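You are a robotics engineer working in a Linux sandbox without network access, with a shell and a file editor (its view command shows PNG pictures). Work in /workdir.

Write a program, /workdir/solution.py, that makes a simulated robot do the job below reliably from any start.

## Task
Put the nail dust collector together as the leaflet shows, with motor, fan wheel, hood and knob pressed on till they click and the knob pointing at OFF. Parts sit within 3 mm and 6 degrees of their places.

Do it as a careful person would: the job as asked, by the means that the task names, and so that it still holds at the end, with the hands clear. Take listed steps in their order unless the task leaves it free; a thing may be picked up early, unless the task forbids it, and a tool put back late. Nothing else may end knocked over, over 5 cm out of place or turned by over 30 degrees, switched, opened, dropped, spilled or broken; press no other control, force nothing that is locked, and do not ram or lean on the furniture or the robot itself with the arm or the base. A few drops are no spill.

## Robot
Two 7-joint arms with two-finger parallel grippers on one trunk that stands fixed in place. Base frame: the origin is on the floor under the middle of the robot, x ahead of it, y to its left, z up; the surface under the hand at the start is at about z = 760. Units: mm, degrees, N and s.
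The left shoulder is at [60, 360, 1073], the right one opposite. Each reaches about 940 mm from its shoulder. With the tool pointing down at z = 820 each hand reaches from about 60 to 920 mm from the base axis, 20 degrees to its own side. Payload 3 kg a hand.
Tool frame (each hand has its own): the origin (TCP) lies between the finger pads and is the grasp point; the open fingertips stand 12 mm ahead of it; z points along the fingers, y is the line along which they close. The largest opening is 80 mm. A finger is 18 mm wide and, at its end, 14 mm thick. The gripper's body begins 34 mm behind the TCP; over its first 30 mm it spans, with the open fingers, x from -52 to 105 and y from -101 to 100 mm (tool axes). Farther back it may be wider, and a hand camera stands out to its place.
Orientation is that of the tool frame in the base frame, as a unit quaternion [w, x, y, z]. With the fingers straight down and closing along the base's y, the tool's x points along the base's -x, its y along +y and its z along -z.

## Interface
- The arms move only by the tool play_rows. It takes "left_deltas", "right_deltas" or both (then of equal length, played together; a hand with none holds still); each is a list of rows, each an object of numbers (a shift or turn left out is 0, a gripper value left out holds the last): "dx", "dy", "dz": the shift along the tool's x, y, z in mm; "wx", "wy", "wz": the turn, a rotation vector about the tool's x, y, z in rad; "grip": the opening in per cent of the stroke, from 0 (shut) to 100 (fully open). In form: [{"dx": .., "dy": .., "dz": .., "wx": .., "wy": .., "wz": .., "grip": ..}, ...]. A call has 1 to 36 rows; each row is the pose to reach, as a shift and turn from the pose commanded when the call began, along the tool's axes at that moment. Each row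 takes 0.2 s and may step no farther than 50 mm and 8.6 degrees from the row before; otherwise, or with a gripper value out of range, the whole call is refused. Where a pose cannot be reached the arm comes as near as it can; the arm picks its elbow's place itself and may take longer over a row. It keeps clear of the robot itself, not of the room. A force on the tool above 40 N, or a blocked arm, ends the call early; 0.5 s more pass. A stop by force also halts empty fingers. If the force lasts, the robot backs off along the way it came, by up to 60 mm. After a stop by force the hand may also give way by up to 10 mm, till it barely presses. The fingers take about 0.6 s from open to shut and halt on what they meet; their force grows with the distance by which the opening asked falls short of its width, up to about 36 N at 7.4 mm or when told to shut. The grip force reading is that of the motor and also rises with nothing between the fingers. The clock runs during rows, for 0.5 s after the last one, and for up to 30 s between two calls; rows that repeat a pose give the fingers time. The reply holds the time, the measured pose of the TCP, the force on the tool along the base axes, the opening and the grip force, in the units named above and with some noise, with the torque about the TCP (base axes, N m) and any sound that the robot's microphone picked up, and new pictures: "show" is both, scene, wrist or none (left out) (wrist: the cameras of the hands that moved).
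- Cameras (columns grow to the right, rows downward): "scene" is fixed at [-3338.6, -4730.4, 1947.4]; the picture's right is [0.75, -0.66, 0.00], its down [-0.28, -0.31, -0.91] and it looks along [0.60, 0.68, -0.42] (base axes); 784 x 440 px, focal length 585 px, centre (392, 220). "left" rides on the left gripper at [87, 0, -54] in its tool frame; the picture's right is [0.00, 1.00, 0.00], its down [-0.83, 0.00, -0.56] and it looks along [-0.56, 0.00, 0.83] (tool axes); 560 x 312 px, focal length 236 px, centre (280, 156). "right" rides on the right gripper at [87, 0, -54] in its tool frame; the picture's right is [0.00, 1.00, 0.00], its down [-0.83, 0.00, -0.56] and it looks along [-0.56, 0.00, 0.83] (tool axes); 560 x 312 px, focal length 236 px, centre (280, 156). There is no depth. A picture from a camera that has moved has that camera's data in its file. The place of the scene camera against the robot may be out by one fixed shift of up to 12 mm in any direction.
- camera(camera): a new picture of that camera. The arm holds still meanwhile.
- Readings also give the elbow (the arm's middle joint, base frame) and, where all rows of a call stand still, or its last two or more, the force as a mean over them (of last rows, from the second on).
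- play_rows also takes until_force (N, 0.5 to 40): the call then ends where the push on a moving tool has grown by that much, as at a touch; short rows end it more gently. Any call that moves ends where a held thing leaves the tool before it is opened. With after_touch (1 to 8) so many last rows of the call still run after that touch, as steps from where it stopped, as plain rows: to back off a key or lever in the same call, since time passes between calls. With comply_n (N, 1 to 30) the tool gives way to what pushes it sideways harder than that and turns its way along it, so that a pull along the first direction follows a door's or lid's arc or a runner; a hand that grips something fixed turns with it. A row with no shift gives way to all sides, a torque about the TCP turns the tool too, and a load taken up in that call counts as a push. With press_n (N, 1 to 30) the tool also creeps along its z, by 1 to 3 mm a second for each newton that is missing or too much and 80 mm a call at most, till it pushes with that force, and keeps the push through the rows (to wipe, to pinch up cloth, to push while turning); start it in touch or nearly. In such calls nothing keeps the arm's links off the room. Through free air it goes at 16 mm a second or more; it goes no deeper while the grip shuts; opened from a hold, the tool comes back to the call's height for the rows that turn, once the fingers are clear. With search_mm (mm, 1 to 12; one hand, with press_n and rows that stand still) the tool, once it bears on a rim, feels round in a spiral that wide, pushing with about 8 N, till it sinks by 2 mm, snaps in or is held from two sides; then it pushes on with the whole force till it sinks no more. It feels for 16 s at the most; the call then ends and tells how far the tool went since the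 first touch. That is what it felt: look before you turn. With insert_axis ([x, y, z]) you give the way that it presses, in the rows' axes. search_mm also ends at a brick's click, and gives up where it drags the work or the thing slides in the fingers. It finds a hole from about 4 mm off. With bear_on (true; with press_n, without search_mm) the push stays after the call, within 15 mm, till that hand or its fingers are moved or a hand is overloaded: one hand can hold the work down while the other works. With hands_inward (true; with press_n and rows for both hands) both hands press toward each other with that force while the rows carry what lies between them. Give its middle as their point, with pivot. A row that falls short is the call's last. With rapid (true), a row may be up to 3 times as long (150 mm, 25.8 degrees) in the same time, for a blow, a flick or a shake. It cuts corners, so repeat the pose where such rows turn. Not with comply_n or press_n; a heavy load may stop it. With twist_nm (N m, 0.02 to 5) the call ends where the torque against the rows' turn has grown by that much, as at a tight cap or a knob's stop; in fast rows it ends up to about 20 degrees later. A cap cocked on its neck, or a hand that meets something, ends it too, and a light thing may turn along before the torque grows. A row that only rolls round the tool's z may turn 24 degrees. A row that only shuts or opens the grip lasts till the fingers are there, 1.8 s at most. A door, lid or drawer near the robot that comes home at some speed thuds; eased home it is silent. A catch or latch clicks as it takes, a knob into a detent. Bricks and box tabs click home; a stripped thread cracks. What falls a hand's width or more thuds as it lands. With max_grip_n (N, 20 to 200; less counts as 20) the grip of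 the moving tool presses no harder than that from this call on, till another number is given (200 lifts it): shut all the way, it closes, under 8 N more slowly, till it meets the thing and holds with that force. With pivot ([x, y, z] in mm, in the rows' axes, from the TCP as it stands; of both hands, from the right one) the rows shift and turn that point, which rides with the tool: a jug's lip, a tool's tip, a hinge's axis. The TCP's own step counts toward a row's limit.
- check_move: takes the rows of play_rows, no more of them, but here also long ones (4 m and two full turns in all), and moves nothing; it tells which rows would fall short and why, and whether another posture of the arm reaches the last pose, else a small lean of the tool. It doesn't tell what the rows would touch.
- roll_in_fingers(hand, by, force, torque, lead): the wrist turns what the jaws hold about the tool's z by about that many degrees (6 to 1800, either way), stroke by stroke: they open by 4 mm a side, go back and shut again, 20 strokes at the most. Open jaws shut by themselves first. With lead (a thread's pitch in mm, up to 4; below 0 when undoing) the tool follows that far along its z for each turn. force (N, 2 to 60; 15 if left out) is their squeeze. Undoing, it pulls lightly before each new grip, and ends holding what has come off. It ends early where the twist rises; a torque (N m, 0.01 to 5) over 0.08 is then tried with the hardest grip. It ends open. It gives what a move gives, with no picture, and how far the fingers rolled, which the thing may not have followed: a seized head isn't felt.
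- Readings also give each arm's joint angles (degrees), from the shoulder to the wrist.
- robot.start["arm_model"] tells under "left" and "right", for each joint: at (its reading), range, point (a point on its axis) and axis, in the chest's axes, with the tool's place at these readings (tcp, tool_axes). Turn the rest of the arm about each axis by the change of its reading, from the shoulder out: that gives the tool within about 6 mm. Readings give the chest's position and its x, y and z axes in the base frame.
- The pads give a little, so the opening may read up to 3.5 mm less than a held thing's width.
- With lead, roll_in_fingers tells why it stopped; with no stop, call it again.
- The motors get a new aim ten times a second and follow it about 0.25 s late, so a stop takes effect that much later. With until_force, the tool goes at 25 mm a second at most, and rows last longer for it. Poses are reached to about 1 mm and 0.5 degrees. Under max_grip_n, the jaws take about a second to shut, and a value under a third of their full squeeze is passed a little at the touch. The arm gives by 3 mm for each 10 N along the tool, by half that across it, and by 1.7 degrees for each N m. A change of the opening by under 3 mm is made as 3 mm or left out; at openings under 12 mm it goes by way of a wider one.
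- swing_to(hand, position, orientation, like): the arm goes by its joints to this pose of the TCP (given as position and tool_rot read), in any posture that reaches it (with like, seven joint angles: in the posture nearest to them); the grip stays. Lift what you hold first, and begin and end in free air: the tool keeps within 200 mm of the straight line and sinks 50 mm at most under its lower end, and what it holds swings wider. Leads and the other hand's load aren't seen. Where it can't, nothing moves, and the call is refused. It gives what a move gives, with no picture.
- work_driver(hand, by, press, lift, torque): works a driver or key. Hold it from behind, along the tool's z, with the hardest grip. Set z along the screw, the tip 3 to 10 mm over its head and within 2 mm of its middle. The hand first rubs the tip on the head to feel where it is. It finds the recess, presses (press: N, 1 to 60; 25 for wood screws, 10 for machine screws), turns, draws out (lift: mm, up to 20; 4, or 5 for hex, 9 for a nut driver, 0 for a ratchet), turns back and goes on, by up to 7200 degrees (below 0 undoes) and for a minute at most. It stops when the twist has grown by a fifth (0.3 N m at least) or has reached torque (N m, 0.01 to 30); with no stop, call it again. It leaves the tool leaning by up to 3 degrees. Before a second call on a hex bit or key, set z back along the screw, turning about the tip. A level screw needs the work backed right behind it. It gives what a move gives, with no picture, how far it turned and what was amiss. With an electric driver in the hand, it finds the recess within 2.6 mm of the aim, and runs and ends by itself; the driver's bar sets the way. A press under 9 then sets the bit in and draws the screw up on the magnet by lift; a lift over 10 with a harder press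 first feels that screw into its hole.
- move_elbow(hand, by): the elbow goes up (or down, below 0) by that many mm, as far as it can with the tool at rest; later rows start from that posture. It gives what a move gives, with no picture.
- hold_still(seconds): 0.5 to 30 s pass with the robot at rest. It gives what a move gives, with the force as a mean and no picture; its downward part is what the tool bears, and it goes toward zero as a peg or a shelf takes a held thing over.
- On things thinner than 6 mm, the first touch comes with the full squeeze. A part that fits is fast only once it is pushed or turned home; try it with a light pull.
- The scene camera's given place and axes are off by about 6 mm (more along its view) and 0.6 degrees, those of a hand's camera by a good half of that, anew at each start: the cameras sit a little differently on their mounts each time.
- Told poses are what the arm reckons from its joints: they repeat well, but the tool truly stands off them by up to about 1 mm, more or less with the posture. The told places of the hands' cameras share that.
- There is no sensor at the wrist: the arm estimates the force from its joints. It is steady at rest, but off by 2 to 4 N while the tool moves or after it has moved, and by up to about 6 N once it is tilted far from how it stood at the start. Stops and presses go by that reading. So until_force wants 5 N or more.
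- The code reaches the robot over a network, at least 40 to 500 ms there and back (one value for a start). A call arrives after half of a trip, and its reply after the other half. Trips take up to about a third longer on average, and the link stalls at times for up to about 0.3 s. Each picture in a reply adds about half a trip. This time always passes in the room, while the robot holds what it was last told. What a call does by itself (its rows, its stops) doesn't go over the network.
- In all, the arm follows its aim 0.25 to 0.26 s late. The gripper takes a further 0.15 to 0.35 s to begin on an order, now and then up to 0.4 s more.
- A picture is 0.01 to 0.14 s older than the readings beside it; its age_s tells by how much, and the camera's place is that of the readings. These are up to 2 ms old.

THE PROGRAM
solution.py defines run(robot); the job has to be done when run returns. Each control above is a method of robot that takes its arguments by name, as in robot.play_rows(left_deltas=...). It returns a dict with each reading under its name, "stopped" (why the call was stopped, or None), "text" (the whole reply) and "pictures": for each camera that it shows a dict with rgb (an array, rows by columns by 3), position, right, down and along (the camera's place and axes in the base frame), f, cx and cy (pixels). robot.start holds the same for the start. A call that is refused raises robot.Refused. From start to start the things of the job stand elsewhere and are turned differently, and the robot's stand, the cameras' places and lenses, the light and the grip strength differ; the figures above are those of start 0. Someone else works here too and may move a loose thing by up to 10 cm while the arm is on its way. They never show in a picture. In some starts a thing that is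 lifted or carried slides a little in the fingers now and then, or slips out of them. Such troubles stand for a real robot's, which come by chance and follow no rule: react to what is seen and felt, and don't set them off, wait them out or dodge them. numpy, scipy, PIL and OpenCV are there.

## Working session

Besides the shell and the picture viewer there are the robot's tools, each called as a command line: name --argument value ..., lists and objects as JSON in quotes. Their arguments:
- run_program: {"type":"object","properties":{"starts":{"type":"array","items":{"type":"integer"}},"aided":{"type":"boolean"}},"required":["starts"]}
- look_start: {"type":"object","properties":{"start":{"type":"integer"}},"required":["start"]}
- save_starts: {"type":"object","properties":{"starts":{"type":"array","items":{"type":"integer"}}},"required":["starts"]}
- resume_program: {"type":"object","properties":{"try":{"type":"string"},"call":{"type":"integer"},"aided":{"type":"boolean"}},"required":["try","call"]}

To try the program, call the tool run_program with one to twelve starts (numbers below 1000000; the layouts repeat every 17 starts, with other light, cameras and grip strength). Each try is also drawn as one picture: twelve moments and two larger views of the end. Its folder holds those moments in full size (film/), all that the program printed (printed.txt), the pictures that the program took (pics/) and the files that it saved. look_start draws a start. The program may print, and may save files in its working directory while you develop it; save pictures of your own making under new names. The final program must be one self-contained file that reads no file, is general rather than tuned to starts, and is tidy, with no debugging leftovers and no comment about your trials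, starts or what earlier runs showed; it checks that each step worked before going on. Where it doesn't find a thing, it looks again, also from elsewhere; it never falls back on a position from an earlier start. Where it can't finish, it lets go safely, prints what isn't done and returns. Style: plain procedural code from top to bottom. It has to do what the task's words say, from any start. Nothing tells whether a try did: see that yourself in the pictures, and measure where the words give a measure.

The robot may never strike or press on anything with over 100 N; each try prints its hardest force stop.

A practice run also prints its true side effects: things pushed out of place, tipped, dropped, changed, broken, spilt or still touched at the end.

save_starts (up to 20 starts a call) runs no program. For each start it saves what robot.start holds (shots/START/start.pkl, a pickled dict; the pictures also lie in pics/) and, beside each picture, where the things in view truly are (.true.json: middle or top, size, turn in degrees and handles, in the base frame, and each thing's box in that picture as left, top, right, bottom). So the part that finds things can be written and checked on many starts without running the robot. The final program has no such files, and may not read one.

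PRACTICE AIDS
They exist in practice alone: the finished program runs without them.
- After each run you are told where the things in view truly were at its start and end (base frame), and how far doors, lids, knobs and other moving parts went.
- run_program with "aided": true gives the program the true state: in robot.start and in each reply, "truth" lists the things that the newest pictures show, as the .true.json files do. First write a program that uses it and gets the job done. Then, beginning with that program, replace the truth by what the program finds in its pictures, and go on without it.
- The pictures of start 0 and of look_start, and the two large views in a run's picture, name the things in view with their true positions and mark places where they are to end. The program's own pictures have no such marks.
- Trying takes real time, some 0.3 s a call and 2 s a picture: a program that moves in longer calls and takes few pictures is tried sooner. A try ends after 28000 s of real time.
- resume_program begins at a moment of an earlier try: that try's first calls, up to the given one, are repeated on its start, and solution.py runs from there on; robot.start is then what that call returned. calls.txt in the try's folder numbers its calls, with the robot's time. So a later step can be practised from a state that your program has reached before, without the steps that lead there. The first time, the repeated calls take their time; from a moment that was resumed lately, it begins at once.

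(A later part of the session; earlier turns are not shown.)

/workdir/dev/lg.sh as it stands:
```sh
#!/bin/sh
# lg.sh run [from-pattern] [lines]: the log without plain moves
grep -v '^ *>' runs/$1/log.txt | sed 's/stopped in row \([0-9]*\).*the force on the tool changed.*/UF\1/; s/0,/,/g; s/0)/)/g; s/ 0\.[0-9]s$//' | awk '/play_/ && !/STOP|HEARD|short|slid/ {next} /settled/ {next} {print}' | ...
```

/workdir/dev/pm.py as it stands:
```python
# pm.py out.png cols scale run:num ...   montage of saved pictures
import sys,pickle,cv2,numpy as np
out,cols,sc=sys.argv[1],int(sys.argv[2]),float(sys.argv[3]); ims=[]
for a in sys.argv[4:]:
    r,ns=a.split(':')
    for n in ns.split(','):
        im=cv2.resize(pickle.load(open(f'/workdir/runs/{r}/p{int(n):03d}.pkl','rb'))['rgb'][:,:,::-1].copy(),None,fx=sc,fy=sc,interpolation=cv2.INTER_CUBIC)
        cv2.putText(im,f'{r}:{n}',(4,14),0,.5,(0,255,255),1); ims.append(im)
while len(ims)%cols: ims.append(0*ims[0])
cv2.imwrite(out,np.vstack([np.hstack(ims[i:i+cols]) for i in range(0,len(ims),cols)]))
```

run_program --starts '[5,7,8,10,11,12,13,16]' --aided true

```text
start 5: the program ran to its end; ended at 585 s after 269 calls; force stops 1, the hardest at 40 N; side effects: none; picture: runs/019_start5/film.png
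truly, at the start (base frame, mm): dust collector housing middle [756.0, -81.0, 790.0], turned -102.0 degrees; fan guard middle [799.0, 287.0, 765.0], turned 70.0 degrees; filter cassette middle [605.0, -428.0, 769.0], turned -99.0 degrees; filter cassette middle [702.0, -454.0, 769.0], turned -16.0 degrees; fan motor middle [747.0, 95.0, 775.0], turned -104.0 degrees; fan wheel middle [844.0, 108.0, 768.0], turned 127.0 degrees; grille hood middle [695.0, -287.0, 775.0], turned 113.0 degrees; speed knob middle [763.0, 168.0, 766.0], turned -14.0 degrees; teal parts board middle [828.0, 172.0, 758.0], turned -104.0 degrees; blue parts board middle [685.0, -358.0, 755.0], turned -106.0 degrees
truly, at the end (base frame, mm): dust collector housing middle [757.0, -80.0, 790.0], turned -102.0 degrees; fan guard middle [760.0, -60.0, 813.0], turned 78.0 degrees; filter cassette middle [754.0, -93.0, 820.0], turned -102.0 degrees; filter cassette middle [769.0, -25.0, 820.0], turned -102.0 degrees; fan wheel middle [761.0, -59.0, 792.0], turned 130.0 degrees; grille hood middle [696.0, -340.0, 775.0], turned -177.0 degrees; speed knob middle [763.0, 168.0, 766.0], turned -14.0 degrees
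truly, parts that move: acetone pump slides from 0 (shut) to 8 (open) mm: -0 at the start, -0 to -0 on the way, -0 at the end; drill bit turns from 0 (shut) to 360 (open) degrees: 0 at the start, 0 to 0 on the way, 0 at the end
Fitted the motor.
Fitted the wheel.
Fitted the guard.
Fitted the filter 1.
Fitted the filter 2.
Stopped: the housing can't be made out. Not fitted: hood, knob.
calls [269, 86] cpu 94

start 7: the program ran to its end; ended at 546 s after 253 calls; force stops 0; side effects: none; picture: runs/019_start7/film.png
truly, at the start (base frame, mm): dust collector housing middle [664.0, 124.0, 802.0], turned 170.0 degrees; fan guard middle [776.0, 423.0, 779.0], turned 89.0 degrees; filter cassette middle [587.0, -213.0, 781.0], turned -155.0 degrees; filter cassette middle [733.0, -213.0, 781.0], turned -141.0 degrees; fan motor middle [624.0, 251.0, 787.0], turned 169.0 degrees; fan wheel middle [722.0, 296.0, 781.0], turned -91.0 degrees; grille hood middle [658.0, -61.0, 788.0], turned 150.0 degrees; speed knob middle [645.0, 366.0, 778.0], turned -84.0 degrees; blue parts board middle [657.0, -134.0, 767.0], turned -91.0 degrees; teal parts board middle [683.0, 374.0, 771.0], turned -91.0 degrees; practice nail middle [864.0, 242.0, 775.0], turned -94.0 degrees; practice nail middle [867.0, 326.0, 775.0], turned -88.0 degrees; cotton pad middle [843.0, -216.0, 768.0], its own corners [[812.0, -187.0, 767.0], [812.0, -237.0, 767.0], [873.0, -245.0, 767.0], [873.0, -195.0, 767.0]], 100% lying open
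truly, at the end (base frame, mm): dust collector housing middle [664.0, 124.0, 802.0], turned 170.0 degrees; fan guard middle [685.0, 121.0, 826.0], turned -10.0 degrees; filter cassette middle [719.0, 115.0, 832.0], turned 170.0 degrees; filter cassette middle [651.0, 127.0, 832.0], turned 170.0 degrees; grille hood middle [685.0, 121.0, 848.0], turned 170.0 degrees; speed knob middle [593.0, 153.0, 839.0], turned 170.0 degrees
truly, parts that move: pink curing lamp ten second button slides from 0 (shut) to 3 (open) mm: -0 at the start, -0 to -0 on the way, -0 at the end; pink curing lamp thirty second button slides from 0 (shut) to 3 (open) mm: -0 at the start, -0 to -0 on the way, -0 at the end; pink curing lamp sixty second button slides from 0 (shut) to 3 (open) mm: -0 at the start, -0 to -0 on the way, -0 at the end; acetone pump slides from 0 (shut) to 8 (open) mm: -0 at the start, -0 to -0 on the way, -0 at the end
Fitted the motor.
Fitted the wheel.
Fitted the guard.
Fitted the filter 1.
Fitted the filter 2.
Fitted the hood.
Fitted the knob.
calls [253, 64] cpu 88

start 8: the program ran to its end; ended at 396 s after 172 calls; force stops 0; side effects: none; picture: runs/019_start8/film.png
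truly, at the start (base frame, mm): dust collector housing middle [668.0, 162.0, 788.0], turned -86.0 degrees; fan guard middle [720.0, 499.0, 767.0], turned 100.0 degrees; filter cassette middle [654.0, -217.0, 767.0], turned 5.0 degrees; filter cassette middle [759.0, -197.0, 767.0], turned 56.0 degrees; fan motor middle [573.0, 345.0, 773.0], turned -90.0 degrees; fan wheel middle [673.0, 362.0, 767.0], turned -90.0 degrees; grille hood middle [683.0, -60.0, 774.0], turned -1.0 degrees; speed knob middle [571.0, 420.0, 765.0], turned 0.0 degrees; blue parts board middle [689.0, -125.0, 753.0], turned -85.0 degrees; teal parts board middle [633.0, 440.0, 757.0], turned -90.0 degrees; cotton pad middle [909.0, -184.0, 754.0], its own corners [[871.0, -167.0, 753.0], [888.0, -214.0, 753.0], [948.0, -201.0, 753.0], [930.0, -154.0, 753.0]], 100% lying open; practice nail middle [838.0, 339.0, 761.0], turned -84.0 degrees; gel brush middle [824.0, 89.0, 755.0], turned -84.0 degrees; cotton pad middle [899.0, -115.0, 754.0], its own corners [[864.0, -92.0, 753.0], [873.0, -141.0, 753.0], [934.0, -139.0, 753.0], [925.0, -89.0, 753.0]], 100% lying open
truly, at the end (base frame, mm): dust collector housing middle [668.0, 162.0, 788.0], turned -86.0 degrees; fan guard middle [720.0, 499.0, 767.0], turned 100.0 degrees; filter cassette middle [654.0, -217.0, 767.0], turned 5.0 degrees; filter cassette middle [759.0, -197.0, 767.0], turned 56.0 degrees; fan motor middle [532.0, 241.0, 768.0], turned -140.0 degrees; fan wheel middle [673.0, 362.0, 767.0], turned -90.0 degrees; grille hood middle [683.0, -60.0, 774.0], turned -1.0 degrees; speed knob middle [571.0, 420.0, 765.0], turned 0.0 degrees
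truly, parts that move: acetone pump slides from 0 (shut) to 8 (open) mm: -0 at the start, -0 to -0 on the way, -0 at the end; pink curing lamp ten second button slides from 0 (shut) to 3 (open) mm: -0 at the start, -0 to -0 on the way, -0 at the end; pink curing lamp thirty second button slides from 0 (shut) to 3 (open) mm: -0 at the start, -0 to -0 on the way, -0 at the end; pink curing lamp sixty second button slides from 0 (shut) to 3 (open) mm: -0 at the start, -0 to -0 on the way, -0 at the end; shaker start button slides from 0 (shut) to 3 (open) mm: -0 at the start, -0 to -0 on the way, -0 at the end
Stopped: the motor can't be made out. Not fitted: motor, wheel, guard, filter 1, filter 2, hood, knob.
calls [172, 70] cpu 80

start 10: the program ran to its end; ended at 480 s after 238 calls; force stops 0; side effects: none; picture: runs/019_start10/film.png
truly, at the start (base frame, mm): dust collector housing middle [431.0, 449.0, 790.0], turned -42.0 degrees; fan guard middle [306.0, 801.0, 768.0], turned 122.0 degrees; filter cassette middle [684.0, 184.0, 769.0], turned 40.0 degrees; filter cassette middle [750.0, 239.0, 769.0], turned 40.0 degrees; fan wheel middle [371.0, 654.0, 769.0], turned -47.0 degrees; grille hood middle [594.0, 302.0, 776.0], turned -160.0 degrees; gel brush middle [644.0, 517.0, 757.0], turned -49.0 degrees; gel brush middle [669.0, 540.0, 757.0], turned -45.0 degrees; gel brush middle [693.0, 563.0, 757.0], turned -47.0 degrees; practice nail middle [513.0, 730.0, 763.0], turned -49.0 degrees; teal parts board middle [288.0, 684.0, 759.0], turned -47.0 degrees; blue parts board middle [661.0, 279.0, 755.0], turned -50.0 degrees; pink gel pot middle [677.0, 672.0, 761.0], turned -47.0 degrees; red polish pot middle [732.0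, 613.0, 761.0], turned -47.0 degrees
truly, at the end (base frame, mm): dust collector housing middle [431.0, 448.0, 790.0], turned -41.0 degrees; fan guard middle [415.0, 462.0, 814.0], turned 139.0 degrees; filter cassette middle [441.0, 439.0, 820.0], turned 139.0 degrees; grille hood middle [415.0, 462.0, 836.0], turned -41.0 degrees; speed knob middle [476.0, 387.0, 827.0], turned -42.0 degrees
truly, parts that move: acetone pump slides from 0 (shut) to 8 (open) mm: -0 at the start, -0 to -0 on the way, -0 at the end; pink curing lamp ten second button slides from 0 (shut) to 3 (open) mm: -0 at the start, -0 to -0 on the way, -0 at the end; pink curing lamp thirty second button slides from 0 (shut) to 3 (open) mm: -0 at the start, -0 to -0 on the way, -0 at the end; pink curing lamp sixty second button slides from 0 (shut) to 3 (open) mm: -0 at the start, -0 to -0 on the way, -0 at the end
Fitted the motor.
Fitted the wheel.
Fitted the guard.
Fitted the filter 2.
Fitted the filter 1.
Fitted the hood.
Fitted the knob.
calls [238, 56] cpu 78

start 11: the program ran to its end; ended at 472 s after 239 calls; force stops 0; side effects: none; picture: runs/019_start11/film.png
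truly, at the start (base frame, mm): dust collector housing middle [618.0, 27.0, 804.0], turned -92.0 degrees; fan guard middle [634.0, 362.0, 785.0], turned -107.0 degrees; filter cassette middle [573.0, -342.0, 783.0], turned -6.0 degrees; filter cassette middle [659.0, -351.0, 783.0], turned -6.0 degrees; fan motor middle [619.0, 190.0, 789.0], turned -81.0 degrees; fan wheel middle [715.0, 223.0, 782.0], turned -81.0 degrees; grille hood middle [685.0, -203.0, 789.0], turned 30.0 degrees; speed knob middle [628.0, 239.0, 780.0], turned -80.0 degrees; blue parts board middle [625.0, -259.0, 769.0], turned -96.0 degrees; teal parts board middle [664.0, 293.0, 772.0], turned -81.0 degrees; practice nail middle [855.0, 165.0, 777.0], turned -95.0 degrees; practice nail middle [859.0, 250.0, 777.0], turned -89.0 degrees; cotton pad middle [827.0, -362.0, 769.0], its own corners [[792.0, -338.0, 769.0], [801.0, -387.0, 769.0], [861.0, -386.0, 769.0], [853.0, -336.0, 769.0]], 100% lying open; cotton pad middle [830.0, -293.0, 770.0], its own corners [[800.0, -263.0, 769.0], [799.0, -313.0, 769.0], [859.0, -322.0, 769.0], [860.0, -272.0, 769.0]], 100% lying open; practice nail middle [862.0, 335.0, 777.0], turned -89.0 degrees; instrument tray middle [826.0, -509.0, 781.0], turned -92.0 degrees
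truly, at the end (base frame, mm): dust collector housing middle [618.0, 27.0, 804.0], turned -92.0 degrees; fan guard middle [619.0, 49.0, 827.0], turned -91.0 degrees; filter cassette middle [620.0, 84.0, 834.0], turned -92.0 degrees; filter cassette middle [618.0, 16.0, 834.0], turned -91.0 degrees; grille hood middle [619.0, 49.0, 849.0], turned -92.0 degrees; speed knob middle [600.0, -47.0, 840.0], turned -92.0 degrees
truly, parts that move: acetone pump slides from 0 (shut) to 8 (open) mm: -0 at the start, -0 to -0 on the way, -0 at the end
Fitted the motor.
Fitted the wheel.
Fitted the guard.
Fitted the filter 1.
Fitted the filter 2.
Fitted the hood.
Fitted the knob.
calls [239, 55] cpu 75

start 12: the program ran to its end; ended at 292 s after 114 calls; force stops 0; side effects: none; picture: runs/019_start12/film.png
truly, at the start (base frame, mm): dust collector housing middle [749.0, -113.0, 800.0], turned -6.0 degrees; fan guard middle [879.0, 222.0, 780.0], turned -11.0 degrees; filter cassette middle [610.0, -480.0, 779.0], turned 27.0 degrees; filter cassette middle [738.0, -505.0, 779.0], turned -162.0 degrees; fan motor middle [742.0, 44.0, 785.0], turned 69.0 degrees; fan wheel middle [832.0, 32.0, 779.0], turned -106.0 degrees; grille hood middle [703.0, -319.0, 786.0], turned -52.0 degrees; speed knob middle [750.0, 116.0, 777.0], turned -16.0 degrees; blue parts board middle [696.0, -394.0, 765.0], turned -104.0 degrees
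truly, at the end (base frame, mm): dust collector housing middle [749.0, -113.0, 800.0], turned -6.0 degrees; fan guard middle [879.0, 222.0, 780.0], turned -11.0 degrees; filter cassette middle [610.0, -480.0, 779.0], turned 27.0 degrees; filter cassette middle [738.0, -505.0, 779.0], turned -162.0 degrees; fan wheel middle [727.0, -111.0, 803.0], turned -112.0 degrees; grille hood middle [703.0, -319.0, 786.0], turned -52.0 degrees; speed knob middle [750.0, 116.0, 777.0], turned -16.0 degrees
truly, parts that move: acetone pump slides from 0 (shut) to 8 (open) mm: -0 at the start, -0 to -0 on the way, -0 at the end; pink curing lamp sixty second button slides from 0 (shut) to 3 (open) mm: -0 at the start, -0 to -0 on the way, -0 at the end
Fitted the motor.
Fitted the wheel.
Stopped: no grip gets the guard to its place. Not fitted: guard, filter 1, filter 2, hood, knob.
calls [114, 33] cpu 57

start 13: the program ran to its end; ended at 619 s after 279 calls; force stops 1, the hardest at 40 N; side effects: dc knob on the floor; picture: runs/019_start13/film.png
truly, at the start (base frame, mm): dust collector housing middle [782.0, -14.0, 800.0], turned -94.0 degrees; fan guard middle [831.0, 336.0, 783.0], turned 127.0 degrees; filter cassette middle [672.0, -357.0, 779.0], turned 64.0 degrees; filter cassette middle [825.0, -370.0, 779.0], turned -42.0 degrees; fan motor middle [739.0, 144.0, 785.0], turned 12.0 degrees; fan wheel middle [835.0, 172.0, 779.0], turned -91.0 degrees; grille hood middle [731.0, -205.0, 786.0], turned 80.0 degrees; speed knob middle [734.0, 231.0, 776.0], turned -1.0 degrees; blue parts board middle [746.0, -279.0, 765.0], turned -96.0 degrees; teal parts board middle [796.0, 251.0, 769.0], turned -91.0 degrees
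truly, at the end (base frame, mm): dust collector housing middle [782.0, -12.0, 800.0], turned -94.0 degrees; filter cassette middle [786.0, 44.0, 830.0], turned -94.0 degrees; grille hood middle [784.0, 9.0, 846.0], turned -94.0 degrees; speed knob middle [743.0, 137.0, 10.0], turned -31.0 degrees
truly, parts that move: pink curing lamp thirty second button slides from 0 (shut) to 3 (open) mm: -0 at the start, -0 to -0 on the way, -0 at the end; acetone pump slides from 0 (shut) to 8 (open) mm: -0 at the start, -0 to -0 on the way, -0 at the end
Fitted the motor.
Fitted the wheel.
Fitted the guard.
Fitted the filter 1.
Fitted the filter 2.
Fitted the hood.
Stopped: the housing is nowhere to be seen. Not fitted: knob.
calls [279, 78] cpu 94

start 16: the program ran to its end; ended at 364 s after 158 calls; force stops 0; side effects: none; picture: runs/019_start16/film.png
truly, at the start (base frame, mm): dust collector housing middle [771.0, 52.0, 801.0], turned 14.0 degrees; fan guard middle [858.0, 368.0, 783.0], turned -102.0 degrees; filter cassette middle [674.0, -308.0, 780.0], turned 109.0 degrees; filter cassette middle [826.0, -323.0, 780.0], turned 179.0 degrees; fan motor middle [739.0, 233.0, 786.0], turned -102.0 degrees; fan wheel middle [841.0, 229.0, 779.0], turned -102.0 degrees; grille hood middle [770.0, -170.0, 786.0], turned -90.0 degrees; speed knob middle [770.0, 345.0, 777.0], turned 162.0 degrees; teal parts board middle [818.0, 313.0, 769.0], turned -102.0 degrees; blue parts board middle [750.0, -236.0, 766.0], turned -90.0 degrees
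truly, at the end (base frame, mm): dust collector housing middle [771.0, 52.0, 801.0], turned 14.0 degrees; fan guard middle [750.0, 47.0, 824.0], turned -166.0 degrees; filter cassette middle [674.0, -308.0, 780.0], turned 109.0 degrees; filter cassette middle [783.0, 55.0, 831.0], turned -166.0 degrees; grille hood middle [770.0, -170.0, 786.0], turned -90.0 degrees; speed knob middle [770.0, 345.0, 777.0], turned 162.0 degrees
truly, parts that move: acetone pump slides from 0 (shut) to 8 (open) mm: -0 at the start, -0 to -0 on the way, -0 at the end
Fitted the motor.
Fitted the wheel.
Fitted the guard.
Stopped: no grip gets the filter 2 to its place. Not fitted: filter 2, filter 1, hood, knob.
calls [158, 44] cpu 68
```

```bash
cd /workdir; for s in 5 7 8 10 11 12 13 16; do echo "== $s"; grep -h 'left the tool\|thud\|above 40\|blocked' runs/019_start$s/log.txt | cut -c1-200; grep -h 'held moved' runs/019_start$s/log.txt | awk -F, '{printf "%s", $3}'; echo; done; sh dev/lg.sh 019_start5 '===== hood' 44; sh dev/lg.sh 019_start13 '===== knob' 50
```

```text
== 5
    #48 t=132.1 play_ l n=17 until_force=7 p (759.70, -56.90, 807.00) F (0.40, 0.00, 4.60) w 0.00 STOP stopped in row 17 (left hand): the held thing left the tool; the commanded pose is now the measur
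    #107 t=251.8 play_ l n=4 p (796.70, 288.30, 800.10) F (-1.80, 0.80, -0.90) w 0.00 STOP stopped in row 4 (left hand): the held thing left the tool; the commanded pose is now the measured one
        #218 t=472.9 play_ r n=18 p (693.70, -286.10, 1082.00) F (0.50, 0.50, -1.20) w 0.00 HEARD thud : thud|stops so far: 1, the hardest at 4 STOP stopped in row 6 (right hand): the held thing left 
 -1.1 0.0 3.3 7.4 -0.0 0.4
== 7
    #46 t=124.0 play_ l n=8 p (685.80, 120.20, 893.20) F (0.10, -0.30, 2.10) w 0.00 STOP stopped in row 8 (left hand): the held thing left the tool; the commanded pose is now the measured one
 0.3 -0.4 -0.2 0.0 0.1 -0.9
== 8
    #45 t=122.2 play_ l n=4 p (572.20, 343.40, 880.40) F (1.70, -0.70, -1.80) w 0.00 STOP stopped in row 4 (left hand): the held thing left the tool; the commanded pose is now the measured one
    #65 t=157.8 play_ l n=10 p (617.90, 258.30, 880.10) F (1.60, 0.60, 0.00) w 0.00 STOP stopped in row 4 (left hand): the held thing left the tool; the commanded pose is now the measured one

== 10
 -0.9 0.6 0.0 -0.1 -0.0 0.3 0.3 0.0
== 11
    #100 t=210.4 play_ l n=4 p (630.70, 338.90, 882.70) F (-0.10, -1.50, -0.60) w 0.00 STOP stopped in row 4 (left hand): the held thing left the tool; the commanded pose is now the measured one
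 -0.6 -0.2 -0.6 7.9 0.2 3.5 0.3 -0.2
== 12
 -1.1 -0.3
== 13
    #247 t=547.8 play_ l n=4 p (733.70, 230.50, 898.20) F (-0.30, 0.40, 0.20) w 0.00 HEARD thud : thud|stops so far: 1, the hardest at 4 STOP stopped in row 4 (left hand): the held thing left the tool
    #248 t=549.5 play_ l n=3 p (733.80, 230.40, 898.30) F (-0.30, 0.30, 0.00) w 40.00 HEARD thud, thud : thud, thud|stops so far: 1, the hardes
 -0.6 0.0 -0.3 -0.3 3.5 -0.3 -0.3 2.0 0.1
== 16
 -0.7 0.3 0.1 -0.3 0.0
===== hood after call 188
< plan_move {cost:0.72, seat cost:0.0, hand:right, grip:[0., -40., 32.5, -0., 0., 180.0], spot:None}
  #190 pic51 right [694.3, -285.3, 891.3, -0., 0., 71.4] q [-12., 30., 20., 107., -14., 46., -56.0]
  #192 pic52 right [695.3, -285.5, 891.3, 0.2, -0.1, -28.2] q [4., 28., 3., 107., -2., 45., 36.0]
  < sight True [694.9, -285.9, 758.7, 0.1, -0.2, 113.0] ERR [-0.2, 1.1, 1.2, 0.0]
< measure None [694.8, -285.9, 758.8, 0., -0., 113.0] ERR [-0.2, 1.1, 1.3, 0.0] 1.0s
< is_seated False
< is_seated False
  < plan_move {cost:0.72, seat cost:0.0, hand:right, grip:[0., -40., 32.5, -0., 0., 180.0], spot:None}
    #195 pic53 right [731.4, -270.9, 816.8, -0.2, 0.3, -67.0] q [10., 42., -2., 96., 2., 42., 73.0]
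    fit (pic53) moved [-0.1, 0.2, -0., 0., -0., 0.1] [0.84]
  < pick_up True
      #202 pic54 right [721.4, -49.2, 881.2, -0.3, 0., 78.3] q [8., 47., 24., 80., -21., 57., -42.0]
      held moved [-0.1, 0.2, 0.4, -0., -0., -0.1]
    < look_at_held pic54 ERR [-0.7, 0.2, 1.3, 0.4]
    fit (pic54) moved [-0.3, 0.1, 0., -0., -0., 0.1] [0.27]
      #205 pic55 right [761.2, -58.5, 941.8, 0.4, 0.1, 88.4] q [8., 51., 25., 65., -20., 68., -56.0]
      #207 pic56 right [761.7, -58.6, 941.1, -0., -0.3, -11.3] q [16., 48., 11., 65., -9., 67., 38.0]
      < sight False [760.8, -58.3, 752.5, 0., -0., -101.5] ERR [-0.5, 0.6, 0.5, 0.5]
        #209 pic57 right [754.9, -59.4, 1081., -0.2, -0.1, -11.8] q [18., 44., 11., 51., -8., 85., 38.0]
        #211 pic58 right [755.8, -61.2, 1081., 0., 0.3, 87.7] q [11., 46., 24., 50., -17., 86., -59.0]
        < sight False [760.8, -58.3, 752.5, 0., -0., -101.5] ERR [-0.5, 0.6, 0.5, 0.5] 1.0s
        #213 pic59 right [664., 93.7, 1081.8, 0.3, -0.1, 102.3] q [23., 46., 27., 52., -19., 85., -58.0]
        #215 pic60 right [665.1, 95.3, 1081.2, 0.1, 0.1, 2.1] q [30., 45., 12., 51., -8., 85., 38.0]
        < sight False [760.8, -58.3, 752.5, 0., -0., -101.5] ERR [-0.5, 0.6, 0.5, 0.5] 1.0s
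        #217 pic61 right [693.6, -285.8, 1082.1, -0.1, -0.2, -28.6] q [4., 15., 3., 97., -1., 68., 36.0]
        #218 t=472.9 play_ r n=18 p (693.7, -286.1, 1082.0) F (0.5, 0.5, -1.2) w 0.00 HEARD thud : thud|stops so far: 1, the hardest at 4 STOP stopped in row 6 (right hand): the held thing l
        #219 pic62 right [693.7, -286.1, 1082., -0.2, 0.1, 10.4] q [0., 16., 7., 96., -2., 68., -2.0]
        < sight True [761.3, -57.6, 751.4, 0., -0., -101.5] ERR [-0., 1.3, -0.6, 0.5] 1.3s
      < look_around None 3.6s
      #221 pic63 right [761.4, -57.5, 941.2, 0.1, 0.1, -11.7] q [19., 48., 6., 65., -5., 67., 37.0]
      #223 pic64 right [761.8, -57.7, 940.8, -0.1, -0.2, 88.1] q [10., 50., 22., 65., -18., 68., -57.0]
      < sight False [761.3, -57.6, 751.4, 0., -0., -101.5] ERR [-0., 1.3, -0.6, 0.5]
        #225 pic65 right [753., -60.9, 1081.9, 0.2, 0.3, 88.5] q [11., 45., 23., 52., -16., 85., -60.0]
        #227 pic66 right [752.6, -61.8, 1080.2, -0.1, -0.1, -11.6] q [19., 43., 8., 54., -6., 84., 37.0]
        < sight False [761.3, -57.6, 751.4, 0., -0., -101.5] ERR [-0., 1.3, -0.6, 0.5] 1.1s
        #229 pic67 right [665.5, 94.8, 1081.2, -0.1, -0.2, 1.9] q [31., 44., 11., 52., -8., 85., 38.0]
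        #231 pic68 right [665.7, 95.3, 1081.1, 0.1, 0.2, 101.8] q [24., 46., 24., 50., -17., 86., -59.0]
        < sight False [761.3, -57.6, 751.4, 0., -0., -101.5] ERR [-0., 1.3, -0.6, 0.5] 1.1s
        #233 pic69 right [694.7, -286.1, 1081.1, 0.1, -0.1, 71.9] q [-10., 16., 19., 97., -6., 68., -62.0]
        #235 pic70 right [694.9, -285.7, 1081.5, -0., -0.1, -28.6] q [-1., 16., 8., 96., -2., 68., 37.0]
        < sight True [761.3, -57.4, 751.4, 0., -0., -101.6] ERR [-0., 1.5, -0.6, 0.4] 1.1s
      < look_around None 3.5s
      #237 pic71 right [760.5, -57.9, 940.1, -0.1, 0.5, -11.7] q [16., 49., 12., 65., -10., 68., 39.0]
===== knob after call 223
< plan_move {cost:6.96, seat cost:0.0, hand:left, grip:[-2.8, -2.4, 16.7, 11.6, -13.8, 40.0], spot:None}
  #226 pic58 left [733.3, 231.9, 901.8, -0.1, -0.3, -75.9] q [5., 35., 7., 95., -5., 51., -62.0]
  #228 pic59 left [733.9, 231.8, 902.4, -0.2, 0.2, 24.2] q [19., 35., -10., 94., 8., 52., 31.0]
  < sight True [734.2, 231.5, 767.6, -0.2, -0.5, -0.6] ERR [0.1, 0.6, -0.2, 0.4]
< measure None [734.1, 231.6, 767.6, -0., -0., -0.6] ERR [0.1, 0.6, -0.2, 0.4]
< is_seated False
< is_seated False
  < plan_move {cost:6.47, seat cost:0.0, hand:left, grip:[-2.8, -2.4, 16.7, 11.6, -13.8, 40.0], spot:None}
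    #230 pic60 left [810.1, 173.3, 1022., 0.3, 0.1, 21.4] q [18., 49., -8., 51., 6., 80., 33.0]
    #232 pic61 left [809.9, 174.2, 1022., -0.1, -0.1, -79.3] q [10., 49., 6., 52., -5., 79., -64.0]
    #236 pic62 right [732., -207.2, 1020.8, -0.3, -0.1, 77.8] q [5., 28., 10., 88., -5., 65., -62.0]
    #238 pic63 right [732.4, -207.9, 1022., -0., 0., -22.3] q [16., 27., -4., 88., 2., 65., 34.0]
  < free_spots <(12672, 4, 4)>
  < plan_move {cost:6.76, seat cost:0.0, hand:left, grip:[-1., -0.8, 15.4, 3.9, -4.6, 40.0], spot:[659.3, 38.7, 768.2, -0., 0., -45.0]} 2.2s
    #242 pic64 left [732.3, 232., 807.5, 4.1, -4.3, 39.4] q [7., 43., 5., 97., -13., 37., 60.0]
    fit (pic64) moved [0.3, 0.3, 0., 0., -0., 0.2] [0.97]
  < pick_up True
    #247 t=547.8 play_ l n=4 p (733.7, 230.5, 898.2) F (-0.3, 0.4, 0.2) w 0.00 HEARD thud : thud|stops so far: 1, the hardest at 4 STOP stopped in row 4 (left hand): the held thing left the 
    #248 t=549.5 play_ l n=3 p (733.8, 230.4, 898.3) F (-0.3, 0.3, 0.0) w 40.00 HEARD thud, thud : thud, thud|stops so far: 1, the hardes
  < set_down None
< move_part None 3.1s
< is_seated False
  #251 pic65 left [734.5, 230.5, 952., -0., 0.1, 24.0] q [0., 32., 13., 92., -8., 57., 40.0]
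  #253 pic66 left [734.5, 231.5, 952.4, 0.1, 0.3, -75.8] q [-12., 34., 28., 92., -18., 59., -54.0]
  < sight False [783.3, 8.7, 762.1, -0., 0., -94.1] ERR [-0.2, -0.8, 0.1, -0.1]
    #255 pic67 left [764.3, 18.4, 951.9, -0., -0.2, -91.0] q [12., 57., 28., 53., -24., 75., -57.0]
    #257 pic68 left [765.3, 17.7, 952.4, -0.2, -0., 9.2] q [18., 55., 16., 53., -13., 74., 40.0]
    < sight True [783.3, 9.8, 762., 0., -0., -94.0] ERR [-0.2, 0.3, 0., -0.0] 1.0s
      #259 pic69 left [736.9, 30.6, 1092.3, 0.1, 0.1, 9.2] q [18., 44., 16., 51., -11., 86., 39.0]
      #261 pic70 left [738., 30.6, 1092.3, 0.3, -0., -90.8] q [12., 46., 28., 50., -20., 87., -58.0]
      < sight False [783.3, 8.7, 762.1, -0., 0., -94.1] ERR [-0.2, -0.8, 0.1, -0.1] 1.2s
      #263 pic71 left [734.3, 231.1, 1091.3, -0.3, -0.2, -75.9] q [-12., 27., 29., 82., -13., 74., -58.0]
      #265 pic72 left [735.1, 230.9, 1092., 0.2, 0., 24.1] q [0., 25., 14., 81., -6., 74., 38.0]
      < sight False [783.3, 8.7, 762.1, -0., 0., -94.1] ERR [-0.2, -0.8, 0.1, -0.1] 1.1s
      #267 pic73 left [379., 137.7, 1152.3, -0.3, -0., -35.1] q [10., -33., 20., 137., 12., 75., -11.0]
      < sight False [783.3, 8.7, 762.1, -0., 0., -94.1] ERR [-0.2, -0.8, 0.1, -0.1]
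      #269 pic74 left [445.5, 315.9, 1152.8, 0.1, 0., 31.9] q [-13., -32., 16., 137., 9., 75., 30.0]
      < sight False [783.3, 8.7, 762.1, -0., 0., -94.1] ERR [-0.2, -0.8, 0.1, -0.1]
      #271 pic75 left [320.6, 324.4, 1151.7, 0.1, -0.1, 37.4] q [-11., -58., 13., 152., 11., 85., 32.0]
      < sight False [783.3, 8.7, 762.1, -0., 0., -94.1] ERR [-0.2, -0.8, 0.1, -0.1]
      #274 pic76 right [379.6, -135.9, 1151.6, -0.2, -0.1, 34.9] q [25., -31., 8., 137., 4., 74., -4.0]
      < sight False [783.3, 8.7, 762.1, -0., 0., -94.1] ERR [-0.2, -0.8, 0.1, -0.1]
      #276 pic77 right [449.5, -394.2, 1152.2, 0.3, -0., -4.7] q [6., -31., -9., 137., -4., 74., 4.0]
      < sight False [783.3, 8.7, 762.1, -0., 0., -94.1] ERR [-0.2, -0.8, 0.1, -0.1]
      #278 pic78 right [334.5, -635.5, 1152.1, -0.1, 0., -45.3] q [-16., -34., -24., 136., -13., 76., 12.0]
      < sight False [783.3, 8.7, 762.1, -0., 0., -94.1] ERR [-0.2, -0.8, 0.1, -0.1]
```

```bash
cd /workdir; sh dev/lg.sh 019_start12 '===== guard' 16; sh dev/lg.sh 019_start16 '===== filter' 40;  sh dev/lg.sh 019_start8 '#65 ' 16; grep -B8 -A3 'above 40\|force on the tool rose\|too high' runs/019_start13/log.txt | cut -c1-200 | head; grep 'STOP' runs/019_start13/log.txt runs/019_start5/log.txt | grep -v 'changed by\|left the tool' | cut -c1-300
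```

```text
===== guard after call 99
< plan_move {cost:inf, seat cost:0.0, hand:left, grip:[-0., -36., 18.9, 30., -0., 90.0], spot:None}
  #102 pic28 left [818.3, 141.4, 902.9, -0.1, 0., -36.8] q [26., 60., -20., 51., 18., 71., -27.0]
  #104 pic29 left [818.4, 141.7, 902.9, 0.1, -0.1, 62.9] q [32., 63., -33., 51., 31., 73., 69.0]
  < sight True [878.9, 220.6, 771.5, -10.3, 3.1, 169.2] ERR [0.3, -0.1, -1.1, 0.2]
< measure None [878.9, 220.6, 771.6, -10.3, 3.1, -10.8] ERR [0.3, -0.1, -1.1, 0.2]
< is_seated False
< is_seated False
  < plan_move {cost:inf, seat cost:0.0, hand:left, grip:[-0., -36., 18.9, 30., -0., 90.0], spot:None}
    #106 pic30 left [770.7, 57.2, 1023.3, -0.1, -0., 11.9] q [37., 51., -27., 51., 21., 81., 28.0]
    #108 pic31 left [769.7, 56.1, 1022.5, 0.2, 0., -88.1] q [31., 49., -14., 52., 11., 80., -69.0]
    #111 pic32 right [700.2, -317.5, 1023.3, 0.1, 0.1, 68.7] q [-6., 19., 11., 101., -4., 61., -62.0]
    #113 pic33 right [699.7, -316.9, 1022.4, 0., 0.1, -30.7] q [5., 18., -1., 101., 0., 61., 34.0]
  < free_spots <(26, 4, 4)>
  < plan_move {cost:inf, seat cost:0.0, hand:left, grip:[-0., -36., 18.9, 30., -0., 90.0], spot:None}
===== filter 2 after call 110
< plan_move {cost:13.79, seat cost:0.79, hand:right, grip:[-2.1, -16.2, 25.1, 5.9, -10., 89.5], spot:None}
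  #113 pic30 right [825.8, -323., 902.3, -0.1, -0.1, 67.8] q [-11., 54., 23., 65., -20., 65., -56.0]
  #115 pic31 right [826.6, -322.8, 902.2, -0.1, 0.1, -32.4] q [-1., 52., 6., 64., -5., 64., 37.0]
  < sight True [826.3, -322.4, 768.1, 0.3, 0.3, 178.7] ERR [0.3, 0.6, -0.9, -0.3]
< measure None [826.4, -322.5, 768., 0., 0., 178.6] ERR [0.4, 0.5, -1., -0.4]
< is_seated False
< is_seated False
  < plan_move {cost:13.29, seat cost:0.79, hand:right, grip:[2.1, 16.2, 25.1, -5.9, 10., -90.5], spot:None}
    #117 pic32 right [772.7, -167.6, 1022.5, 0.1, -0.1, -20.0] q [7., 38., 12., 70., -8., 72., 39.0]
    #119 pic33 right [773.5, -166.9, 1021.9, -0.1, -0.1, 80.5] q [-2., 41., 26., 69., -18., 73., -57.0]
    #122 pic34 left [819.3, 226.6, 1020.8, -0.3, 0.4, -74.7] q [12., 48., -4., 53., 4., 79., -66.0]
    #124 pic35 left [819.8, 226.5, 1022., 0., -0.2, 24.8] q [19., 49., -17., 53., 13., 79., 30.0]
  < free_spots <(1087, 4, 4)>
  < plan_move {cost:13.79, seat cost:0.79, hand:right, grip:[2.1, 16.2, 25.1, -5.9, 10., -90.5], spot:None} 1.8s
    #128 pic36 right [818.8, -340., 818.2, 5.5, -10., 88.0] q [-13., 53., 18., 81., -13., 38., -82.0]
    fit (pic36) moved [-0.1, 0.4, 0., 0., -0., -0.0] [0.82]
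  < pick_up True
      #134 pic37 right [782.8, 38.4, 881.8, 7.9, -8.3, 103.6] q [17., 63., 21., 54., -18., 55., -69.0]
      held moved [-0.2, 0.6, -0.3, -0.4, 0., -0.1]
    < look_at_held pic37 ERR [-0.7, 0.7, -0.3, 0.2]
    fit (pic37) moved [-0., -0.5, 0.3, 0., -0., 0.0] [0.66]
      #136 pic38 right [784.6, 38.9, 882.5, 8.6, -8.4, 103.6] q [17., 63., 21., 53., -18., 55., -70.0]
      held moved [-0.3, -0.4, 0., 1., 0., 0.3]
    < look_at_held pic38 ERR [-0.8, 0.6, -0.4, -0.1]
    fit (pic38) moved [-0.2, 0., 0.2, 0., -0., -0.1] [0.67]
  < line_up [782.4, 55.1, 826.9, 0., -0., -165.8] [749.5, 46.8, 762.8, 0., -0., 14.2] ERR [-0.7, 0., -0.2, 0.2] 1.3s
  < lower_into_seat True [34.1, -0.2, 63.3, -0.1, 0.3, 179.8]
  < let_go None
< move_part None 3.9s
< is_seated True
  #145 pic39 right [741.5, 31.8, 952.8, -0.2, -0., 94.6] q [20., 56., 19., 51., -16., 75., -59.0]
  #147 pic40 right [740.9, 31.2, 951.9, 0.1, 0.1, -5.0] q [28., 55., 4., 52., -4., 74., 36.0]
  < sight True [749.7, 47., 762.9, 0., -0., 14.1] ERR [-0.5, 0.2, -0.1, 0.1] 1.0s
  < sight True [789.8, 69.4, 775.8, -1.7, 0.6, -166.1] ERR [6.9, 14.8, -44.2, -0.1]
< measure None [789.7, 68.6, 776.8, -2.7, 0.3, -166.5] ERR [6.8, 14.1, -43.2, -0.5] 1.6s
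< is_seated False
< is_seated False
  < plan_move {cost:425.71, seat cost:0.81, hand:left, grip:[2.9, -33.6, 35.6, 17.6, 14.2, 92.2], spot:None}
    #149 pic41 right [773.3, -166.5, 1022.7, 0., 0.1, -19.7] q [15., 38., 0., 70., -0., 72., 35.0]
    #65 t=157.8 play_ l n=10 p (617.9, 258.3, 880.1) F (1.6, 0.6, 0.0) w 0.00 STOP stopped in row 4 (left hand): the held thing left the tool; the commanded pose is now the measured one
  < line_up None [665.7, 182.5, 750.3, -0., 0., -85.9] ERR [-0.8, -0.9, 0.3, 0.1]
< move_part None
< is_seated False
  #70 pic24 left [617.6, 259.1, 939.6, -0.1, -0.1, -75.2] q [-9., 14., 20., 123., -6., 45., -60.0]
  #72 pic25 left [617.4, 259.2, 940., 0.1, 0.1, 24.5] q [2., 13., 8., 122., -3., 45., 37.0]
  < sight True [665.9, 181.9, 750.2, -0., 0., -85.9] ERR [-0.6, -1.5, 0.2, 0.1]
  < sight True [771.8, 250.9, 755., 0.1, 1.3, -0.2] ERR [240.2, 9.9, 4., -0.0]
  #74 pic26 left [617.2, 259.2, 940., 0.2, -0.1, 100.0] q [10., 13., 0., 123., -0., 44., 110.0]
  #77 pic27 left [616.6, 259., 939.7, -0.1, 0.2, -169.8] q [-20., 15., 32., 122., -11., 45., -152.0]
  < tumbled (0.2, [682.7, 344.7, 778.6, -32.9, 48.2, -2.7]) 2.7s
    #79 pic28 left [616.7, 259.4, 1080.1, -0.3, -0.4, -75.5] q [-15., 3., 26., 114., -1., 63., -64.0]
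    #81 pic29 left [617.3, 258.7, 1079.6, 0.1, 0.1, 24.7] q [-11., 3., 22., 114., -1., 64., 36.0]
    < sight False [617.3, 259., 844.7, 0., 0.3, 2.0] ERR [85.4, 18., 93.7, 0.0]
    #83 pic30 left [665.5, 182.5, 1079., -0.1, -0., 19.0] q [-5., 15., 24., 99., -7., 67., 40.0]
    #85 t=202.9 move_ l n=0 hand=left by=200 p (666.5, 181.8, 1080.5) F (0.4, -2.7, -1.6) w 80.10
runs/019_start13/log.txt:    #148 t=322.1 play_ r n=4 press_n=10 search_mm=3 insert_axis=[0.20862029019438902, -0.000345756329096877, 0.9779966538653239] p (768.50, 41.70, 845.00) F (0.80, 0.90, 1.10) w 51.20 STOP stopped in row 4 (right hand): it sank and bears again, or is held from two sides; the
runs/019_start13/log.txt:    #173 t=368.6 play_ r n=3 p (778.40, -26.70, 845.20) F (0.00, -0.60, 1.50) w 56.20 STOP stopped in row 1 (right hand): the force on the tool passed its limit at 40 N (the readings are from after the stop); the commanded pose is now the measured one
runs/019_start5/log.txt:    #67 t=179.0 play_ l n=4 p (760.00, -57.90, 806.10) F (-0.90, -0.90, 0.50) w 0.00 HEARD snap : snap|stops so far: 1, the hardest at 4 STOP stopped in row 3 (left hand): the force on the tool passed its limit at 40 N (the readings are from after the stop); the commanded pos
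```

```bash
cd /workdir; grep '#1[46][0-9] \|#17[0-6] \|held\|line_up \[\|lower_into_seat [TF]\|< plan_move' runs/019_start13/log.txt | sed -n '/#140 /,/#176/p' | grep -v '>' | sed 's/^ *//; s/stopped in row//' | cut -c1-150; grep '#6[0-8] ' runs/019_start5/log.txt | cut -c1-130; python3 dev/pm.py out/a.png 3 0.95 019_start16:39,40 019_start5:54,55,63 019_start13:65,67,69 019_start8:24,25,26,27
```

```text
#140 t=308.8 play_ r n=2 p (770.70, 42.90, 860.30) F (-0.20, 1.10, 1.90) w 51.20
#141 t=311.1 play_ r n=8 until_force=6 p (769.80, 43.30, 853.80) F (-0.30, -0.50, 1.70) w 51.20 STOP  8 (right hand): the force on the tool changed by
< lower_into_seat False [-34.8, -0.3, 67.8, 0.7, 0.4, 179.8] 0.0s
#142 t=312.4 play_ r n=2 p (770.00, 43.10, 882.50) F (-0.30, -1.20, 0.70) w 51.20
#143 t=313.9 play_ r n=4 p (770.30, 43.00, 881.10) F (-1.20, -0.60, 0.10) w 51.20
#144 pic39 right [770.3, 43.0, 881.1, -0.7, -11.8, -4.5] q [27.0, 60.0, 7.0, 57.0, -15.0, 55.0, 42.0]
held moved [-0.1, -0.2, -0.3, 0.0, 0.0, 0.0]
< look_at_held pic39 ERR [-1.0, -0.4, -2.0, -0.4] 0.2s
< line_up [787.3, 41.5, 825.7, 0.0, -0.0, 85.8] [784.9, 7.5, 761.6, 0.0, -0.0, -94.2] ERR [1.3, 0.1, -0.4, -0.2] 0.3s
#145 t=316.4 play_ r n=6 until_force=7 p (770.90, 42.50, 859.70) F (-0.50, -0.80, 0.70) w 51.20
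#146 t=317.5 play_ r n=2 p (770.90, 42.60, 859.70) F (-0.70, -1.00, 0.90) w 51.20
#147 t=319.3 play_ r n=7 until_force=6 p (769.70, 43.40, 854.30) F (-4.70, -0.40, 1.50) w 51.20 STOP  6 (right hand): the force on the tool changed by
#148 t=322.1 play_ r n=4 press_n=10 search_mm=3 insert_axis=[0.20862029019438902, -0.000345756329096877, 0.9779966538653239] p (768.50, 41.70, 845.00)
< lower_into_seat True [-32.8, -2.2, 59.2, -0.5, 1.0, 179.1] 0.0s
#149 t=323.8 play_ r n=3 p (768.50, 41.70, 845.10) F (0.90, 1.40, 0.70) w 56.20
< plan_move {cost:3.42, seat cost:3.33, hand:right, grip:[0.0, 1.3, 20.4, -6.0, 0.0, -90.0], spot:None} 0.3s
#160 pic43 right [672.4, -357.3, 902.2, 0.2, -0.1, -34.9] q [-2.0, 23.0, 2.0, 113.0, -1.0, 43.0, 36.0]
< plan_move {cost:3.42, seat cost:3.33, hand:right, grip:[0.0, 1.3, 20.4, -6.0, 0.0, -90.0], spot:None} 0.3s
#161 t=348.5 play_ r n=3 p (672.40, -357.30, 902.20) F (-1.60, -2.20, 0.20) w 62.00
#162 t=350.7 play_ r n=7 p (670.40, -356.70, 814.80) F (0.40, 0.60, 0.90) w 62.00
#163 pic44 right [670.4, -356.7, 814.8, -2.6, -5.2, -25.8] q [-0.0, 32.0, 1.0, 117.0, -7.0, 26.0, 32.0]
#164 t=353.4 play_ r n=8 until_force=7 p (670.90, -355.80, 787.90) F (-0.70, 0.20, 0.60) w 62.00
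#165 t=355.1 play_ r n=3 p (670.90, -355.80, 788.00) F (-0.70, 0.00, 0.50) w 51.20
#166 t=356.6 play_ r n=4 p (670.80, -357.20, 814.80) F (-0.10, 0.80, -1.00) w 51.20
#167 t=358.1 play_ r n=4 p (670.90, -357.50, 879.80) F (-0.80, -0.90, 0.10) w 51.20
#168 t=361.8 play_ r n=15 p (777.70, -25.50, 876.80) F (-0.10, 0.50, -0.30) w 51.20
#169 pic45 right [777.7, -25.5, 876.8, -0.1, -6.2, -3.8] q [20.0, 56.0, 8.0, 63.0, -12.0, 57.0, 34.0]
held moved [-0.6, 0.1, 2.0, -0.0, 0.1, -0.1]
< look_at_held pic45 ERR [0.2, -0.5, -1.1, 0.4] 0.2s
< line_up [781.0, -26.4, 825.9, 0.0, 0.0, 85.9] [783.4, 7.5, 761.8, 0.0, 0.0, -94.1] ERR [-0.1, 0.1, -0.2, -0.1] 0.3s
#170 t=364.1 play_ r n=5 until_force=7 p (778.90, -26.60, 857.70) F (-0.40, 1.30, 0.50) w 51.20
#171 t=365.2 play_ r n=2 p (778.90, -26.50, 857.70) F (-0.30, 1.40, 0.40) w 51.20
#172 t=367.4 play_ r n=7 until_force=6 p (778.70, -26.00, 845.40) F (-1.60, 0.30, 0.60) w 51.20
< lower_into_seat True [33.7, 0.1, 61.8, -0.2, 0.1, -180.0] 0.0s
#173 t=368.6 play_ r n=3 p (778.40, -26.70, 845.20) F (0.00, -0.60, 1.50) w 56.20 STOP  1 (right hand): the force on the tool passed its limit at 40 N
#174 t=370.1 play_ r n=4 p (778.40, -26.40, 867.60) F (0.30, 2.00, -1.00) w 56.20
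#175 t=371.4 play_ r n=3 p (778.70, -26.90, 901.80) F (0.10, 1.40, 1.30) w 56.20
#176 t=373.1 play_ r n=5 p (772.20, -29.80, 952.10) F (-0.50, 1.00, -0.20) w 56.20
  #60 pic23 left [734.5, -42.8, 941.0, -0.2, 0.1, 169.3] q [16.0, 59.0, 29.0, 51.0, -25.0, 75.0, -151.0]
  #61 t=164.8 play_ l n=3 p (734.60, -42.80, 941.00) F (-2.20, -0.50, 0.30) w 0.00
  #62 t=170.8 play_ l n=27 p (759.40, -57.40, 821.00) F (-1.70, -0.80, -1.20) w 0.00
  #63 t=173.5 play_ l n=10 until_force=6 p (759.50, -57.70, 807.00) F (-0.20, -2.60, 2.90) w 0.00
    #64 t=174.9 play_ l n=4 p (760.60, -58.00, 807.00) F (-3.20, -0.90, 7.70) w 0.00
    #65 t=176.4 play_ l n=4 p (760.00, -57.90, 806.70) F (-0.90, -1.20, 11.20) w 0.00
    #66 t=177.8 play_ l n=4 p (760.40, -58.30, 806.40) F (-1.50, -1.00, 15.10) w 0.00
    #67 t=179.0 play_ l n=4 p (760.00, -57.90, 806.10) F (-0.90, -0.90, 0.50) w 0.00 HEARD snap : snap|stops so far: 1, the hardes
  #68 t=180.5 play_ l n=4 p (760.60, -58.10, 891.30) F (-2.20, 0.40, -1.60) w 0.00
```

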